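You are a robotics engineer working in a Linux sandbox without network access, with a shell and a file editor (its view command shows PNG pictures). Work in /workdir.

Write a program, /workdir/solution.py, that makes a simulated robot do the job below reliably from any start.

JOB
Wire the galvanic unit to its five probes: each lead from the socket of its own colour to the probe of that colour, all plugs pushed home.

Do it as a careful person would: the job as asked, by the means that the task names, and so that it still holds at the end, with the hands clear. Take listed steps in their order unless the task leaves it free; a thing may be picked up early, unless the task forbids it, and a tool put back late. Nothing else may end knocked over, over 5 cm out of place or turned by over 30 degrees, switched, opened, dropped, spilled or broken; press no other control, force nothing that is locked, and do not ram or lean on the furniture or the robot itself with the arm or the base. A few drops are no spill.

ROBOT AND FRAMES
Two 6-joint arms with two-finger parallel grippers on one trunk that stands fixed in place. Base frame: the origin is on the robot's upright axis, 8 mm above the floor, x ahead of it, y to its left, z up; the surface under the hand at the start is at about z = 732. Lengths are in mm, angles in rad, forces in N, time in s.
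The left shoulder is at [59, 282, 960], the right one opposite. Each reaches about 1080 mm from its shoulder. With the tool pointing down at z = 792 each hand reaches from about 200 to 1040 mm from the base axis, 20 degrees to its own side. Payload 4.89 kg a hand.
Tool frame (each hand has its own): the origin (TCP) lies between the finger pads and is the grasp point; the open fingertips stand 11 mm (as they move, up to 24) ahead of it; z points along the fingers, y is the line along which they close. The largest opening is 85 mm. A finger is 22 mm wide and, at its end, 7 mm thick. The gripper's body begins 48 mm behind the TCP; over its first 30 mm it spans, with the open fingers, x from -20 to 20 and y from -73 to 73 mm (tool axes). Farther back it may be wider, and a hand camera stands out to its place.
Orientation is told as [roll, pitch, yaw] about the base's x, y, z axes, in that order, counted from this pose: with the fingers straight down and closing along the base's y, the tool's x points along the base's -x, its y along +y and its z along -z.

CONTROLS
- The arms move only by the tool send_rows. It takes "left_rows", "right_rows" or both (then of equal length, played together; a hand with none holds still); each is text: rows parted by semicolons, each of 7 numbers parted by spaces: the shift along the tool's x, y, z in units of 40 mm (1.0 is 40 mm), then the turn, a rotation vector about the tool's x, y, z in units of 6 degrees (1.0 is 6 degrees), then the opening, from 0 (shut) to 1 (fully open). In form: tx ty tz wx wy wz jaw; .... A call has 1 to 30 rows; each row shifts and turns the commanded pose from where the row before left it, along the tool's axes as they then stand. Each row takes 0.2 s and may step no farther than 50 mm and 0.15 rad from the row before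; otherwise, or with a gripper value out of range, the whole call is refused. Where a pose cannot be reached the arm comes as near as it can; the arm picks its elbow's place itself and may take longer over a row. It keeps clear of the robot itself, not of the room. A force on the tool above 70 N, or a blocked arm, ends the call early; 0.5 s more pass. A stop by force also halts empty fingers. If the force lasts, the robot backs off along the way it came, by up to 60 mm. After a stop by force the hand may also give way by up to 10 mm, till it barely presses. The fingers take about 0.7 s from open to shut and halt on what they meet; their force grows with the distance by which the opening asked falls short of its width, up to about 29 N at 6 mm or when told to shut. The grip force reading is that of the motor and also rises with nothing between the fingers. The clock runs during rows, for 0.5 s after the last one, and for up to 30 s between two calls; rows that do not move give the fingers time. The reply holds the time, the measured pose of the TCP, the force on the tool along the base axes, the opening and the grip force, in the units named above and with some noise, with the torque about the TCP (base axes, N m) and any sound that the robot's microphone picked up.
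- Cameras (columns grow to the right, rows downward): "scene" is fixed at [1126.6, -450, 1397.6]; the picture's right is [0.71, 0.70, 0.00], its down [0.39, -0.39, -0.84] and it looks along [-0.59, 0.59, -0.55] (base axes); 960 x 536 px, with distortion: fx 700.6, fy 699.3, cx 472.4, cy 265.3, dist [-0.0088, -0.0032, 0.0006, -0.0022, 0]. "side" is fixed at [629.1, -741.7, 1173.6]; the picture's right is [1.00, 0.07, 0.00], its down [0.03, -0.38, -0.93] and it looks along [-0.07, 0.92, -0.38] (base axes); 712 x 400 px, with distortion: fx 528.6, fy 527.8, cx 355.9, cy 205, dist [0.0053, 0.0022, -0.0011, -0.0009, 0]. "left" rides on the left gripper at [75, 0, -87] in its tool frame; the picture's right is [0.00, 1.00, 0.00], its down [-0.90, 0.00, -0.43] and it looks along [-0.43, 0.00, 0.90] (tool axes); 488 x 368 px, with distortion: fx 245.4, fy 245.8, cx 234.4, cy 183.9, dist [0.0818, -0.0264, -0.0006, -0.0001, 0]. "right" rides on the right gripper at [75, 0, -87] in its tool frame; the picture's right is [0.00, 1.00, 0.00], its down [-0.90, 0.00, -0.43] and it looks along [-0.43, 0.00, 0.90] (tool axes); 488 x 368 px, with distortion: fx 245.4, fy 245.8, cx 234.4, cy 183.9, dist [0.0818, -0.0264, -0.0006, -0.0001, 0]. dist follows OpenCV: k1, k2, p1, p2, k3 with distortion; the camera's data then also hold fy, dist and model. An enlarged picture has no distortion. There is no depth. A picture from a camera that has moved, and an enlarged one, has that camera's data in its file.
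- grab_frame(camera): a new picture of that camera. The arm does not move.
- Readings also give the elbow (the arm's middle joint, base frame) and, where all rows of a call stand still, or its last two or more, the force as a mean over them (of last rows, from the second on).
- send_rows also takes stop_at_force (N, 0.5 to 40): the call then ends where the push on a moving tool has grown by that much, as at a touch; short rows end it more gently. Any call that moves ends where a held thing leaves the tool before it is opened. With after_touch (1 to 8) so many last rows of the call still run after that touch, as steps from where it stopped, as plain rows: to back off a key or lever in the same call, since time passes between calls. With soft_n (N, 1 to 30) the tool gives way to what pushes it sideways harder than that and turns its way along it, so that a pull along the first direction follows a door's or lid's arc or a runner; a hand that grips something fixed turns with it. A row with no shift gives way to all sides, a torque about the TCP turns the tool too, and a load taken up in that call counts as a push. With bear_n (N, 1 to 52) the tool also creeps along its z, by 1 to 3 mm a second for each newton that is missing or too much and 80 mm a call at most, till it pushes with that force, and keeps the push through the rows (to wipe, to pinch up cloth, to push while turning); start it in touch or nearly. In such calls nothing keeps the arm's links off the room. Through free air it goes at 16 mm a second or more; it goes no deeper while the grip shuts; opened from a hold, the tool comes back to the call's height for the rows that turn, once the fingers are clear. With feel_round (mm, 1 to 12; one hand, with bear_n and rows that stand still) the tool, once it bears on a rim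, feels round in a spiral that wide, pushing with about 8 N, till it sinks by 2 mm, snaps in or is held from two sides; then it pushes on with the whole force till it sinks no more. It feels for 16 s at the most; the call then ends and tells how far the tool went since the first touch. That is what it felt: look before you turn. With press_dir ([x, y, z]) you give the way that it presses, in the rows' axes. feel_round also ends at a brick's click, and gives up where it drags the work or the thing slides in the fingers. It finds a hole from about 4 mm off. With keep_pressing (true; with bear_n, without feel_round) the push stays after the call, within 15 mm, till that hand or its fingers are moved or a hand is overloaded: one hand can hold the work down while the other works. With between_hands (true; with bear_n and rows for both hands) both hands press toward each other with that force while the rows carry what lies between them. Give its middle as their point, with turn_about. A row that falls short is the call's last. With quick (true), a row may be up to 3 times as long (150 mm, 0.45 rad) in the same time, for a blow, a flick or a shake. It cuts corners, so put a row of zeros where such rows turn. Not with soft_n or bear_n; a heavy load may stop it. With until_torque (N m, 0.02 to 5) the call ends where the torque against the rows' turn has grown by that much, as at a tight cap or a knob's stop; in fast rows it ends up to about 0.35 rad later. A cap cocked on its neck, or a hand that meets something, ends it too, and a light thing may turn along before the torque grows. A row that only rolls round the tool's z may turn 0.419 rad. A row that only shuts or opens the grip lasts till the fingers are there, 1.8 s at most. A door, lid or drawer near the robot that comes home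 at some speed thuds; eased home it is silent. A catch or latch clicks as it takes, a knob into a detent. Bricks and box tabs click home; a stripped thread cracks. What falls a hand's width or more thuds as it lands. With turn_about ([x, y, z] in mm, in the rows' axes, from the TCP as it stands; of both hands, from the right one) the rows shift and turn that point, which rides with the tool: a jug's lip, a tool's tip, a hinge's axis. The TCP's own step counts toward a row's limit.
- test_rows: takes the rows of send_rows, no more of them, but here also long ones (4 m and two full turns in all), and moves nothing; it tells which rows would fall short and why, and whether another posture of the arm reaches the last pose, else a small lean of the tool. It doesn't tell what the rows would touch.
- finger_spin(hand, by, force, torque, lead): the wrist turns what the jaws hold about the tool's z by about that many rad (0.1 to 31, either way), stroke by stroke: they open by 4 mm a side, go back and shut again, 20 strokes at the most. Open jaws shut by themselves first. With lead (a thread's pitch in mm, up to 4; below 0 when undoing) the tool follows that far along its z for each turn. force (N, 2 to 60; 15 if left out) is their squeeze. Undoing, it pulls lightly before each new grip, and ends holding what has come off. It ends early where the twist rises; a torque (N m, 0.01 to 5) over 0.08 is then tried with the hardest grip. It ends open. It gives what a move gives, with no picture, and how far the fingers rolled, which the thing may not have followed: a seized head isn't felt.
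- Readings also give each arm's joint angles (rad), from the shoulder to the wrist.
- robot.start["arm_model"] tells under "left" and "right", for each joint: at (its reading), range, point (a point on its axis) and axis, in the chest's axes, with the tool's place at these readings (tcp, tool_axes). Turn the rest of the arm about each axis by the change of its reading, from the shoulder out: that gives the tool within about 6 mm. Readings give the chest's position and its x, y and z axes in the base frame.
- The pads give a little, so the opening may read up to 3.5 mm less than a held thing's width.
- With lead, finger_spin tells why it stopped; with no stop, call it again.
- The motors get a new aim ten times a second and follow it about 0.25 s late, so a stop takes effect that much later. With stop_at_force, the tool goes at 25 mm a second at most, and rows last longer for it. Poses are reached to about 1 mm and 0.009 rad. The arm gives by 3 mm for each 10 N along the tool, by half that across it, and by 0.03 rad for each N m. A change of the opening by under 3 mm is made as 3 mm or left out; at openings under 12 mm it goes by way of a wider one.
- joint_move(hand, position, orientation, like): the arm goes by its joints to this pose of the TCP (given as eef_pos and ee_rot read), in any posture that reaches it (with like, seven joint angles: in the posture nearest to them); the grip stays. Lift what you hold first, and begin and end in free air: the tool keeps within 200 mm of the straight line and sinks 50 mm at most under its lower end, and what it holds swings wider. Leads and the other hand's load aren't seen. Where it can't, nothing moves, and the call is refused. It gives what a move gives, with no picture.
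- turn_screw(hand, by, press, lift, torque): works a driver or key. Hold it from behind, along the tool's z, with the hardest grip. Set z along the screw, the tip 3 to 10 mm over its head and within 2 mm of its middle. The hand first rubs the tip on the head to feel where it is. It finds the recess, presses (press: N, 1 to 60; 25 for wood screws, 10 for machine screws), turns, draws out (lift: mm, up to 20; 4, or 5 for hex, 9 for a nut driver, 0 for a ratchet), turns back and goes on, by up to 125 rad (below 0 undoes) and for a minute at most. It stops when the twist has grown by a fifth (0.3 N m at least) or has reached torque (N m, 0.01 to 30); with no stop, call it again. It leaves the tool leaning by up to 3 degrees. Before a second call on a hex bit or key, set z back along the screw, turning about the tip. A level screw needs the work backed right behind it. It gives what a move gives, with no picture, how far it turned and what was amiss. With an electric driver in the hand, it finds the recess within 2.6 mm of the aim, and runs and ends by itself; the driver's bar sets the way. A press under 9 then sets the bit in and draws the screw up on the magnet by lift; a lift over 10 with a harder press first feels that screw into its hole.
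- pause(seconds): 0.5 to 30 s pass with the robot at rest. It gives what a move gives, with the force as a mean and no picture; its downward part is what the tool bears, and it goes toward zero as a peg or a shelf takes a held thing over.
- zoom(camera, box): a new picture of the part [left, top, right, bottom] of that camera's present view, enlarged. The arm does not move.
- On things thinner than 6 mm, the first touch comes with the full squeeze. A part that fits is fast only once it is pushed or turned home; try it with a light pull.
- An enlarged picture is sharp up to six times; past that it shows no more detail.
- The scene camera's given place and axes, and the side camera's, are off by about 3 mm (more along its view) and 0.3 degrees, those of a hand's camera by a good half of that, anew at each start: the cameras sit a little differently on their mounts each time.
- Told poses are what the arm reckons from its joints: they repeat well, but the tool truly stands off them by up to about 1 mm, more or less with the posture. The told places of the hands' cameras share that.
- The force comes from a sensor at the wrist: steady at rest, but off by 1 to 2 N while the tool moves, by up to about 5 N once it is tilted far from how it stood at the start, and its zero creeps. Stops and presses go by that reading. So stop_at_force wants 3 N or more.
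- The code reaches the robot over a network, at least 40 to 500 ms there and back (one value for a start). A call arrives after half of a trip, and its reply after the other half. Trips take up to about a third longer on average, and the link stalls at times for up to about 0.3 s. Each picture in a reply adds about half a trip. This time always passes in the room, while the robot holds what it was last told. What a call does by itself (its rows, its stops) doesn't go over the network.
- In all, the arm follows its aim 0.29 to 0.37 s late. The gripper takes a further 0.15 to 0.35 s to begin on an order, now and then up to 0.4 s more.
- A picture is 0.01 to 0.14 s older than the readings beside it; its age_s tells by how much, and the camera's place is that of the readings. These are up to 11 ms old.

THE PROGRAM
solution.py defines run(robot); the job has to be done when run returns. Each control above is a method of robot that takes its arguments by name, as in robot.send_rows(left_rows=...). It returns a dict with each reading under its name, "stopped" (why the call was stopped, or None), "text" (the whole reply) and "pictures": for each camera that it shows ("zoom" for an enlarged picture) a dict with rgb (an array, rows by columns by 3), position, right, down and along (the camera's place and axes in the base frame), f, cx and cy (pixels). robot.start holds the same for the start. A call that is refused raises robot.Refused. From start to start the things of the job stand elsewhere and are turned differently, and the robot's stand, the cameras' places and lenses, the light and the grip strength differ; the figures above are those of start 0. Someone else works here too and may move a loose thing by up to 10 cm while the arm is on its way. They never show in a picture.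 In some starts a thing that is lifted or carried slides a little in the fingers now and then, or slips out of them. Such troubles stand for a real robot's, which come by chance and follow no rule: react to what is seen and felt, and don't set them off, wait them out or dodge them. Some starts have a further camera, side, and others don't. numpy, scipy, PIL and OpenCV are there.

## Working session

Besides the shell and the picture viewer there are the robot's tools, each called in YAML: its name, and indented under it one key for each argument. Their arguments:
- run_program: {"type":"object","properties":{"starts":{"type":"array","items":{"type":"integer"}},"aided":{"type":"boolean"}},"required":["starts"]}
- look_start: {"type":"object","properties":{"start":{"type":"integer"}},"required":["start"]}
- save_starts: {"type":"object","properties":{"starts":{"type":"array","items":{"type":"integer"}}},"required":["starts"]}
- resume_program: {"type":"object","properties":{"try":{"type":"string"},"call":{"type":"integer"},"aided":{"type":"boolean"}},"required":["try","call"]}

Start 0 reads:
clock: 0.0
left_eef_pos: [590.2, 283.1, 1132.1]
left_ee_rot: [0.0, 0.0, 0.0]
left_ft_force: [0.0, 0.0, 0.0]
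left_ft_torque: [0.0, 0.0, 0.0]
left_opening: 85.1
left_gripper_force: 0.1
left_joint angles: [0.005, 0.091, 0.0, 1.503, 1.595, 1.571, 0.005]
left_elbow: [99.0, 413.1, 1383.1]
right_eef_pos: [507.6, -237.2, 1071.2]
right_ee_rot: [0.0, 0.0, 0.0]
right_ft_force: [0.0, 0.0, 0.0]
right_ft_torque: [0.0, 0.0, 0.0]
right_opening: 85.1
right_gripper_force: 0.0
right_joint angles: [0.108, -0.049, 0.0, 1.803, 1.754, 1.571, 0.108]
right_elbow: [38.9, -414.9, 1385.0]
chest position: [-0.1, -0.1, 960.1]
chest axes: [[1.0, -0.0004, 0.0], [0.0004, 1.0, 0.0], [0.0, 0.0, 1.0]]
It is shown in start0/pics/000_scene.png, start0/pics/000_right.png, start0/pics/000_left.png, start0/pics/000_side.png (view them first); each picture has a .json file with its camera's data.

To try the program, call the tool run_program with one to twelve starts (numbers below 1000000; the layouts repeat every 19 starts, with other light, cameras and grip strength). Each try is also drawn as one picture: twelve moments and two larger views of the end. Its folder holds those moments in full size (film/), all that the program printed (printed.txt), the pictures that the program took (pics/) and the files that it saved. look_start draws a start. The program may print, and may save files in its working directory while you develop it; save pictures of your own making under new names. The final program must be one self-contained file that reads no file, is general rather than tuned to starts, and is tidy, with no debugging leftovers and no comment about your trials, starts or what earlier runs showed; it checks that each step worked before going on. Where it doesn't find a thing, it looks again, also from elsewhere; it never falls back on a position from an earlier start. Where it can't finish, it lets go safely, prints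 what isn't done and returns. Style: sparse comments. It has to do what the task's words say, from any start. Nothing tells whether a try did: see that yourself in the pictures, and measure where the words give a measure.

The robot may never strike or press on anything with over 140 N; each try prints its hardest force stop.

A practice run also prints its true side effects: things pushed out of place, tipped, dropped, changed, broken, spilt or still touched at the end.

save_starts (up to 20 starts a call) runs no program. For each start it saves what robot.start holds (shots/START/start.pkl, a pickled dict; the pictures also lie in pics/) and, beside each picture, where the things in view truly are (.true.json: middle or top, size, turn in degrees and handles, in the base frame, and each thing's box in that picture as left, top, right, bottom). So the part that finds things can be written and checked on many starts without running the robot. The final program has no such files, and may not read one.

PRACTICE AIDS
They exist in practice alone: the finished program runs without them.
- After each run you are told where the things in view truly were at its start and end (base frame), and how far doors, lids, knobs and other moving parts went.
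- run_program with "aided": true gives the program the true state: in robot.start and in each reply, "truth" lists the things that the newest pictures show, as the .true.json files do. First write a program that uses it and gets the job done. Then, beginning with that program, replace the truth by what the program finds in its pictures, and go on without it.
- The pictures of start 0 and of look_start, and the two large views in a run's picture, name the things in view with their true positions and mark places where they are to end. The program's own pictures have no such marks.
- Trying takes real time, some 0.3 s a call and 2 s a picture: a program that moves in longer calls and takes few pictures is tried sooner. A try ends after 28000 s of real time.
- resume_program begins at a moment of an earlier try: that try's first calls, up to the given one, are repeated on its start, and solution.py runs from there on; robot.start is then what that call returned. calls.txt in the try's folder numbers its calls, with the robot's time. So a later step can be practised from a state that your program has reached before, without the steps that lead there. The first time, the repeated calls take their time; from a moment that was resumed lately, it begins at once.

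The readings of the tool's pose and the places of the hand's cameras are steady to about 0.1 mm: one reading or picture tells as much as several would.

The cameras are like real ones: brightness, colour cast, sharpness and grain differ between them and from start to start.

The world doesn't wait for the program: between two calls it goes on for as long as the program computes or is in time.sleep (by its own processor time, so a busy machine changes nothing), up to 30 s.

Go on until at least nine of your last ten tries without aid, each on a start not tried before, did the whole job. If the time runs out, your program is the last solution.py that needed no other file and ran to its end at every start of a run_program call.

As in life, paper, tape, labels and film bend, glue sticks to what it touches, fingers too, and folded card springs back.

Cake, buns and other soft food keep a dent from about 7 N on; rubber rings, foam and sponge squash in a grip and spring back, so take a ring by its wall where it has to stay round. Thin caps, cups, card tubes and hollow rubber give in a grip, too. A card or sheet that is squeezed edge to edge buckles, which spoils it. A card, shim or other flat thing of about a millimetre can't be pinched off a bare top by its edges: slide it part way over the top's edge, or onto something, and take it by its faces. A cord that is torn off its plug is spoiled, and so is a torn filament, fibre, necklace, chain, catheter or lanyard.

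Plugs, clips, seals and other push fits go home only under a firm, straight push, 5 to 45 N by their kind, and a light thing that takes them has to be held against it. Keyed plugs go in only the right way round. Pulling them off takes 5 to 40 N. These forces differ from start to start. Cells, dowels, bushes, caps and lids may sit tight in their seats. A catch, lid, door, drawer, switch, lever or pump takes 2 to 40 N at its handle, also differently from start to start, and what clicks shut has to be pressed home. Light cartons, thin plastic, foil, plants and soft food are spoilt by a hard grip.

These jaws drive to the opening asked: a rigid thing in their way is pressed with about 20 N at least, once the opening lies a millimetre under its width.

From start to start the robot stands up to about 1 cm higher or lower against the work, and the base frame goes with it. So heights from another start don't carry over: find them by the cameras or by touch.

```bash
cd /workdir; ls -laR . | head -50; cat start0/pics/*.json; nproc; free -g; python3 -c "import cv2,scipy,numpy;print(cv2.__version__,scipy.__version__,numpy.__version__)"
```

```text
.:
total 16
drwxr-xr-x  4 agent agent 4096 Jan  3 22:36 .
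drwxr-xr-x 22 root  root  4096 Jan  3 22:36 ..
drwxr-xr-x  2 agent agent 4096 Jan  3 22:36 pics
drwxr-xr-x  3 agent agent 4096 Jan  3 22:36 start0

./pics:
total 8
drwxr-xr-x 2 agent agent 4096 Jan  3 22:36 .
drwxr-xr-x 4 agent agent 4096 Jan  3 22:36 ..

./start0:
total 12
drwxr-xr-x 3 agent agent 4096 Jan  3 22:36 .
drwxr-xr-x 4 agent agent 4096 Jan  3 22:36 ..
drwxr-xr-x 2 agent agent 4096 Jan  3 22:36 pics

./start0/pics:
total 1600
drwxr-xr-x 2 agent agent   4096 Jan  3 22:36 .
drwxr-xr-x 3 agent agent   4096 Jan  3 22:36 ..
-rw-r--r-- 1 agent agent    274 Jan  1  1970 000_left.json
-rw-r--r-- 1 agent agent 268000 Jan  1  1970 000_left.png
-rw-r--r-- 1 agent agent    271 Jan  1  1970 000_right.json
-rw-r--r-- 1 agent agent 274985 Jan  1  1970 000_right.png
-rw-r--r-- 1 agent agent    277 Jan  1  1970 000_scene.json
-rw-r--r-- 1 agent agent 648786 Jan  1  1970 000_scene.png
-rw-r--r-- 1 agent agent    274 Jan  1  1970 000_side.json
-rw-r--r-- 1 agent agent 412144 Jan  1  1970 000_side.png
{"position": [515.1, 282.9, 1220.2], "right": [0.0017, 1.0, 0.0003], "down": [0.9027, -0.0016, 0.4304], "along": [0.4304, -0.0004, -0.9027], "f": 245.4, "cx": 234.4, "cy": 183.9, "fy": 245.8, "dist": [0.0818, -0.0264, -0.0006, -0.0001, 0], "model": "radial", "age_s": 0.043}{"position": [433.0, -237.1, 1158.9], "right": [0.0015, 1.0, 0.0008], "down": [0.903, -0.0017, 0.4297], "along": [0.4297, 0.0001, -0.903], "f": 245.4, "cx": 234.4, "cy": 183.9, "fy": 245.8, "dist": [0.0818, -0.0264, -0.0006, -0.0001, 0], "model": "radial", "age_s": 0.04}{"position": [1126.6, -450.0, 1397.6], "right": [0.7108, 0.7034, 0.0], "down": [0.3857, -0.3898, -0.8362], "along": [-0.5882, 0.5944, -0.5484], "f": 700.6, "cx": 472.4, "cy": 265.3, "fy": 699.3, "dist": [-0.0088, -0.0032, 0.0006, -0.0022, 0], "model":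 "radial", "age_s": 0.091}{"position": [629.1, -741.7, 1173.6], "right": [0.9973, 0.0729, 0.0], "down": [0.0275, -0.3766, -0.926], "along": [-0.0675, 0.9235, -0.3776], "f": 528.6, "cx": 355.9, "cy": 205.0, "fy": 527.8, "dist": [0.0053, 0.0022, -0.0011, -0.0009, 0], "model": "radial", "age_s": 0.114}2
               total        used        free      shared  buff/cache   available
Mem:               3           0           3           0           0           3
Swap:              0           0           0
4.12.0 1.16.1 2.3.5
```

View /workdir/start0/pics/000_scene.png

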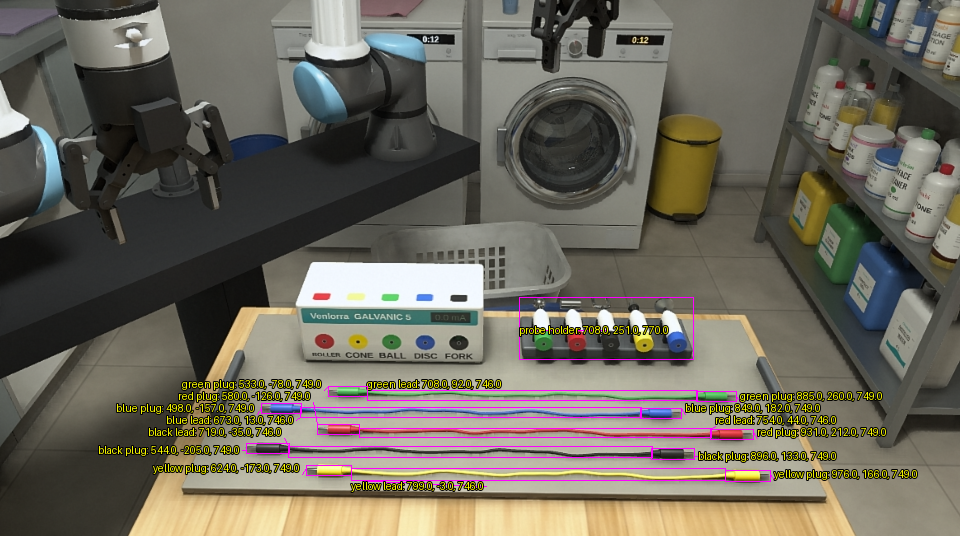

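View /workdir/start0/pics/000_right.png

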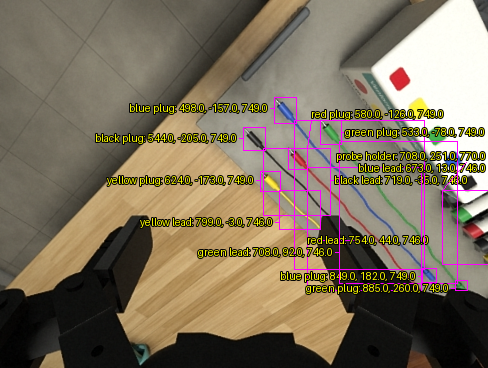

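View /workdir/start0/pics/000_left.png

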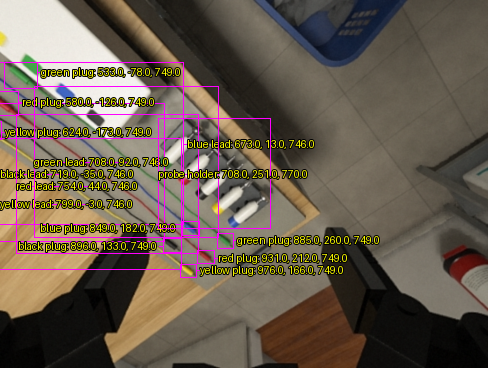

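View /workdir/start0/pics/000_side.png

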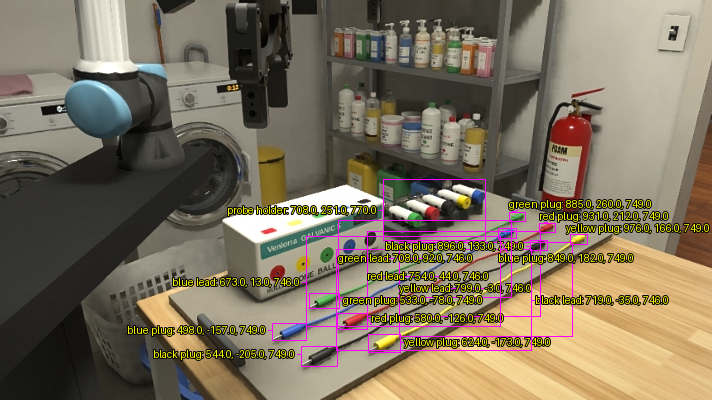

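save_starts:
  starts: [0,1,2,3,4,5,6,7,8,9,10,11,12,13,14,15,16,17,18,19]

```text
shots/0: start.pkl, pics/000_scene.true.json, pics/000_right.true.json, pics/000_left.true.json, pics/000_side.true.json
shots/1: start.pkl, pics/000_scene.true.json, pics/000_right.true.json, pics/000_left.true.json, pics/000_side.true.json
shots/2: start.pkl, pics/000_scene.true.json, pics/000_right.true.json, pics/000_left.true.json, pics/000_side.true.json
shots/3: start.pkl, pics/000_scene.true.json, pics/000_right.true.json, pics/000_left.true.json, pics/000_side.true.json
shots/4: start.pkl, pics/000_scene.true.json, pics/000_right.true.json, pics/000_left.true.json, pics/000_side.true.json
shots/5: start.pkl, pics/000_scene.true.json, pics/000_right.true.json, pics/000_left.true.json, pics/000_side.true.json
shots/6: start.pkl, pics/000_scene.true.json, pics/000_right.true.json, pics/000_left.true.json, pics/000_side.true.json
shots/7: start.pkl, pics/000_scene.true.json, pics/000_right.true.json, pics/000_left.true.json, pics/000_side.true.json
shots/8: start.pkl, pics/000_scene.true.json, pics/000_right.true.json, pics/000_left.true.json, pics/000_side.true.json
shots/9: start.pkl, pics/000_scene.true.json, pics/000_right.true.json, pics/000_left.true.json, pics/000_side.true.json
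shots/10: start.pkl, pics/000_scene.true.json, pics/000_right.true.json, pics/000_left.true.json, pics/000_side.true.json
shots/11: start.pkl, pics/000_scene.true.json, pics/000_right.true.json, pics/000_left.true.json, pics/000_side.true.json
shots/12: start.pkl, pics/000_scene.true.json, pics/000_right.true.json, pics/000_left.true.json, pics/000_side.true.json
shots/13: start.pkl, pics/000_scene.true.json, pics/000_right.true.json, pics/000_left.true.json, pics/000_side.true.json
shots/14: start.pkl, pics/000_scene.true.json, pics/000_right.true.json, pics/000_left.true.json, pics/000_side.true.json
shots/15: start.pkl, pics/000_scene.true.json, pics/000_right.true.json, pics/000_left.true.json, pics/000_side.true.json
shots/16: start.pkl, pics/000_scene.true.json, pics/000_right.true.json, pics/000_left.true.json, pics/000_side.true.json
shots/17: start.pkl, pics/000_scene.true.json, pics/000_right.true.json, pics/000_left.true.json, pics/000_side.true.json
shots/18: start.pkl, pics/000_scene.true.json, pics/000_right.true.json, pics/000_left.true.json, pics/000_side.true.json
shots/19: start.pkl, pics/000_scene.true.json, pics/000_right.true.json, pics/000_left.true.json, pics/000_side.true.json
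```

```bash
cd /workdir; cat shots/0/pics/000_scene.true.json; echo; ls shots/0/pics; python3 -c "
import pickle
d=pickle.load(open('shots/0/start.pkl','rb'))
for k,v in d.items():
    if k=='pictures':
        for c,p in v.items(): print(c,{a:(b if a!='rgb' else b.shape) for a,b in p.items()})
    else: print(k,repr(v))
"
python3 -c "
from PIL import Image
for j in range(4):
    W=Image.new('RGB',(1920,536*3))
    for i in range(6):
        s=j*6+i
        if s>19: break
        W.paste(Image.open(f'shots/{s}/pics/000_scene.png'),((i%2)*960,(i//2)*536))
    W.save(f'/tmp/m{j}.png')
"
```

```text
{"time_s": 0.0, "things": [{"name": "yellow lead", "centre": [799.0, -3.0, 746.0], "corners": [[641.0, -156.0, 749.0], [958.0, 149.0, 749.0], [958.0, 149.0, 749.0], [641.0, -156.0, 749.0]], "top_z": 749.0, "box": [351, 468, 725, 480]}, {"name": "yellow plug", "centre": [624.0, -173.0, 749.0], "size": [12.0, 12.0, 52.0], "yaw": -47.0, "tilt": 90, "foot_top_z": [743.0, 756.0], "box": [306, 465, 351, 475]}, {"name": "yellow plug", "centre": [976.0, 166.0, 749.0], "size": [12.0, 12.0, 52.0], "yaw": 134.0, "tilt": 90, "foot_top_z": [743.0, 756.0], "box": [725, 470, 770, 481]}, {"name": "black lead", "centre": [719.0, -35.0, 746.0], "corners": [[561.0, -188.0, 749.0], [878.0, 117.0, 749.0], [878.0, 117.0, 749.0], [561.0, -188.0, 749.0]], "top_z": 749.0, "box": [288, 446, 652, 457]}, {"name": "black plug", "centre": [544.0, -205.0, 749.0], "size": [12.0, 12.0, 52.0], "yaw": 157.0, "tilt": 90, "foot_top_z": [743.0, 756.0], "box": [246, 443, 289, 453]}, {"name": "black plug", "centre": [896.0, 133.0, 749.0], "size": [12.0, 12.0, 52.0], "yaw": -53.0, "tilt": 90, "foot_top_z": [743.0, 756.0], "box": [651, 448, 694, 459]}, {"name": "red lead", "centre": [754.0, 44.0, 746.0], "corners": [[597.0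, -110.0, 749.0], [914.0, 195.0, 749.0], [914.0, 195.0, 749.0], [597.0, -110.0, 749.0]], "top_z": 749.0, "box": [359, 428, 711, 437]}, {"name": "red plug", "centre": [580.0, -126.0, 749.0], "size": [12.0, 12.0, 52.0], "yaw": 135.0, "tilt": 90, "foot_top_z": [742.0, 756.0], "box": [317, 424, 359, 434]}, {"name": "red plug", "centre": [931.0, 212.0, 749.0], "size": [12.0, 12.0, 52.0], "yaw": -47.0, "tilt": 90, "foot_top_z": [743.0, 756.0], "box": [710, 429, 753, 439]}, {"name": "blue lead", "centre": [673.0, 13.0, 746.0], "corners": [[515.0, -140.0, 749.0], [832.0, 165.0, 749.0], [832.0, 165.0, 749.0], [515.0, -140.0, 749.0]], "top_z": 749.0, "box": [300, 407, 641, 417]}, {"name": "blue plug", "centre": [498.0, -157.0, 749.0], "size": [12.0, 12.0, 52.0], "yaw": -47.0, "tilt": 90, "foot_top_z": [743.0, 756.0], "box": [261, 403, 301, 413]}, {"name": "blue plug", "centre": [849.0, 182.0, 749.0], "size": [12.0, 12.0, 52.0], "yaw": 134.0, "tilt": 90, "foot_top_z": [743.0, 756.0], "box": [640, 408, 681, 418]}, {"name": "green lead", "centre": [708.0, 92.0, 746.0], "corners": [[550.0, -62.0, 749.0], [867.0, 244.0, 749.0], [867.0, 244.0, 749.0], [550.0, -62.0, 749.0]], "top_z": 749.0, "box": [367, 390, 697, 400]}, {"name": "green plug", "centre": [533.0, -78.0, 749.0], "size": [12.0, 12.0, 52.0], "yaw": 157.0, "tilt": 90, "foot_top_z": [743.0, 756.0], "box": [328, 386, 367, 396]}, {"name": "green plug", "centre": [885.0, 260.0, 749.0], "size": [12.0, 12.0, 52.0], "yaw": -53.0, "tilt": 90, "foot_top_z": [743.0, 756.0], "box": [696, 391, 736, 401]}, {"name": "probe holder", "centre": [708.0, 251.0, 770.0], "size": [240.0, 108.0, 54.0], "yaw": 44.0, "tilt": 0, "foot_top_z": [743.0, 797.0], "box": [519, 297, 693, 359]}]}
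000_left.json
000_left.png
000_left.true.json
000_right.json
000_right.png
000_right.true.json
000_scene.json
000_scene.png
000_scene.true.json
000_side.json
000_side.png
000_side.true.json
stopped None
text 'clock: 0.0\nleft_eef_pos: [590.2, 283.1, 1132.1]\nleft_ee_rot: [0.0, 0.0, 0.0]\nleft_ft_force: [0.0, 0.0, 0.0]\nleft_ft_torque: [0.0, 0.0, 0.0]\nleft_opening: 85.1\nleft_gripper_force: 0.1\nleft_joint angles: [0.005, 0.091, 0.0, 1.503, 1.595, 1.571, 0.005]\nleft_elbow: [99.0, 413.1, 1383.1]\nright_eef_pos: [507.6, -237.2, 1071.2]\nright_ee_rot: [0.0, 0.0, 0.0]\nright_ft_force: [0.0, 0.0, 0.0]\nright_ft_torque: [0.0, 0.0, 0.0]\nright_opening: 85.1\nright_gripper_force: 0.0\nright_joint angles: [0.108, -0.049, 0.0, 1.803, 1.754, 1.571, 0.108]\nright_elbow: [38.9, -414.9, 1385.0]\nchest position: [-0.1, -0.1, 960.1]\nchest axes: [[1.0, -0.0004, 0.0], [0.0004, 1.0, 0.0], [0.0, 0.0, 1.0]]'
clock 0.0
left_eef_pos [590.2, 283.1, 1132.1]
left_ee_rot [0.0, 0.0, 0.0]
left_ft_force [0.0, 0.0, 0.0]
left_ft_torque [0.0, 0.0, 0.0]
left_opening 85.1
left_gripper_force 0.1
left_joint angles [0.005, 0.091, 0.0, 1.503, 1.595, 1.571, 0.005]
left_elbow [99.0, 413.1, 1383.1]
right_eef_pos [507.6, -237.2, 1071.2]
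right_ee_rot [0.0, 0.0, 0.0]
right_ft_force [0.0, 0.0, 0.0]
right_ft_torque [0.0, 0.0, 0.0]
right_opening 85.1
right_gripper_force 0.0
right_joint angles [0.108, -0.049, 0.0, 1.803, 1.754, 1.571, 0.108]
right_elbow [38.9, -414.9, 1385.0]
chest position [-0.1, -0.1, 960.1]
chest axes [[1.0, -0.0004, 0.0], [0.0004, 1.0, 0.0], [0.0, 0.0, 1.0]]
scene {'position': array([1126.6, -450. , 1397.6]), 'right': array([0.7108, 0.7034, 0.    ]), 'down': array([ 0.3857, -0.3898, -0.8362]), 'along': array([-0.5882,  0.5944, -0.5484]), 'f': 700.6, 'cx': 472.4, 'cy': 265.3, 'fy': 699.3, 'dist': array([-0.0088, -0.0032,  0.0006, -0.0022,  0.    ]), 'model': 'radial', 'age_s': 0.091, 'rgb': (536, 960, 3)}
right {'position': array([ 433. , -237.1, 1158.9]), 'right': array([1.5e-03, 1.0e+00, 8.0e-04]), 'down': array([ 0.903 , -0.0017,  0.4297]), 'along': array([ 4.297e-01,  1.000e-04, -9.030e-01]), 'f': 245.4, 'cx': 234.4, 'cy': 183.9, 'fy': 245.8, 'dist': array([ 0.0818, -0.0264, -0.0006, -0.0001,  0.    ]), 'model': 'radial', 'age_s': 0.04, 'rgb': (368, 488, 3)}
left {'position': array([ 515.1,  282.9, 1220.2]), 'right': array([1.7e-03, 1.0e+00, 3.0e-04]), 'down': array([ 0.9027, -0.0016,  0.4304]), 'along': array([ 4.304e-01, -4.000e-04, -9.027e-01]), 'f': 245.4, 'cx': 234.4, 'cy': 183.9, 'fy': 245.8, 'dist': array([ 0.0818, -0.0264, -0.0006, -0.0001,  0.    ]), 'model': 'radial', 'age_s': 0.043, 'rgb': (368, 488, 3)}
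side {'position': array([ 629.1, -741.7, 1173.6]), 'right': array([0.9973, 0.0729, 0.    ]), 'down': array([ 0.0275, -0.3766, -0.926 ]), 'along': array([-0.0675,  0.9235, -0.3776]), 'f': 528.6, 'cx': 355.9, 'cy': 205.0, 'fy': 527.8, 'dist': array([ 0.0053,  0.0022, -0.0011, -0.0009,  0.    ]), 'model': 'radial', 'age_s': 0.114, 'rgb': (400, 712, 3)}
arm_model {'left': {'at': [0.00489, 0.09093, 0.0, 1.5029, 1.59436, 1.57045, 0.00471], 'range': [[-2.96706, 2.96706], [-1.65806, 1.95477], [0.0, 0.0], [0.03491, 2.86234], [-1.15192, 4.76475], [-2.96706, 2.96706], [-3.05433, 3.05433]], 'point': [[60.0, 420.0, 0.0], [59.3, 282.0, 0.0], [59.3, 282.0, 0.0], [98.5, 412.8, 423.2], [490.4, 410.9, 414.2], [489.8, 283.9, 414.2], [589.9, 283.4, 314.3]], 'axis': [[0.0, 0.0, -1.0], [0.0049, 1.0, 0.0], [0.0, 0.0, 0.0], [0.0049, 1.0, 0.0], [-0.0049, -1.0, 0.0], [1.0, -0.0049, 0.0005], [-0.0005, 0.0004, 1.0]], 'slides': [False, False, False, False, False, False, False], 'tcp': [589.9, 283.3, 172.2], 'tool_axes': [[-1.0, 0.0001, -0.0005], [0.0001, 1.0, -0.0004], [0.0005, -0.0004, -1.0]]}, 'right': {'at': [0.10751, -0.04835, 0.0, 1.80258, 1.75388, 1.57097, 0.10734], 'range': [[-2.96706, 2.96706], [-1.65806, 1.95477], [0.0, 0.0], [0.03491, 2.86234], [-1.15192, 4.76475], [-2.96706, 2.96706], [-3.05433, 3.05433]], 'point': [[60.0, -420.0, 0.0], [45.2, -282.8, 0.0], [45.2, -282.8, 0.0], [38.8, -415.2, 424.5], [422.0, -373.9, 353.0], [408.4, -247.6, 353.0], [507.8, -236.9, 253.0]], 'axis': [[0.0, 0.0, 1.0], [-0.1073, 0.9942, 0.0], [0.0, 0.0, 0.0], [-0.1073, 0.9942, 0.0], [0.1073, -0.9942, 0.0], [-0.9942, -0.1073, 0.0003], [-0.0002, -0.0002, -1.0]], 'slides': [False, False, False, False, False, False, False], 'tcp': [507.7, -237.0, 110.9], 'tool_axes': [[-1.0, 0.0, 0.0002], [0.0, 1.0, -0.0002], [-0.0002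, -0.0002, -1.0]]}}
```

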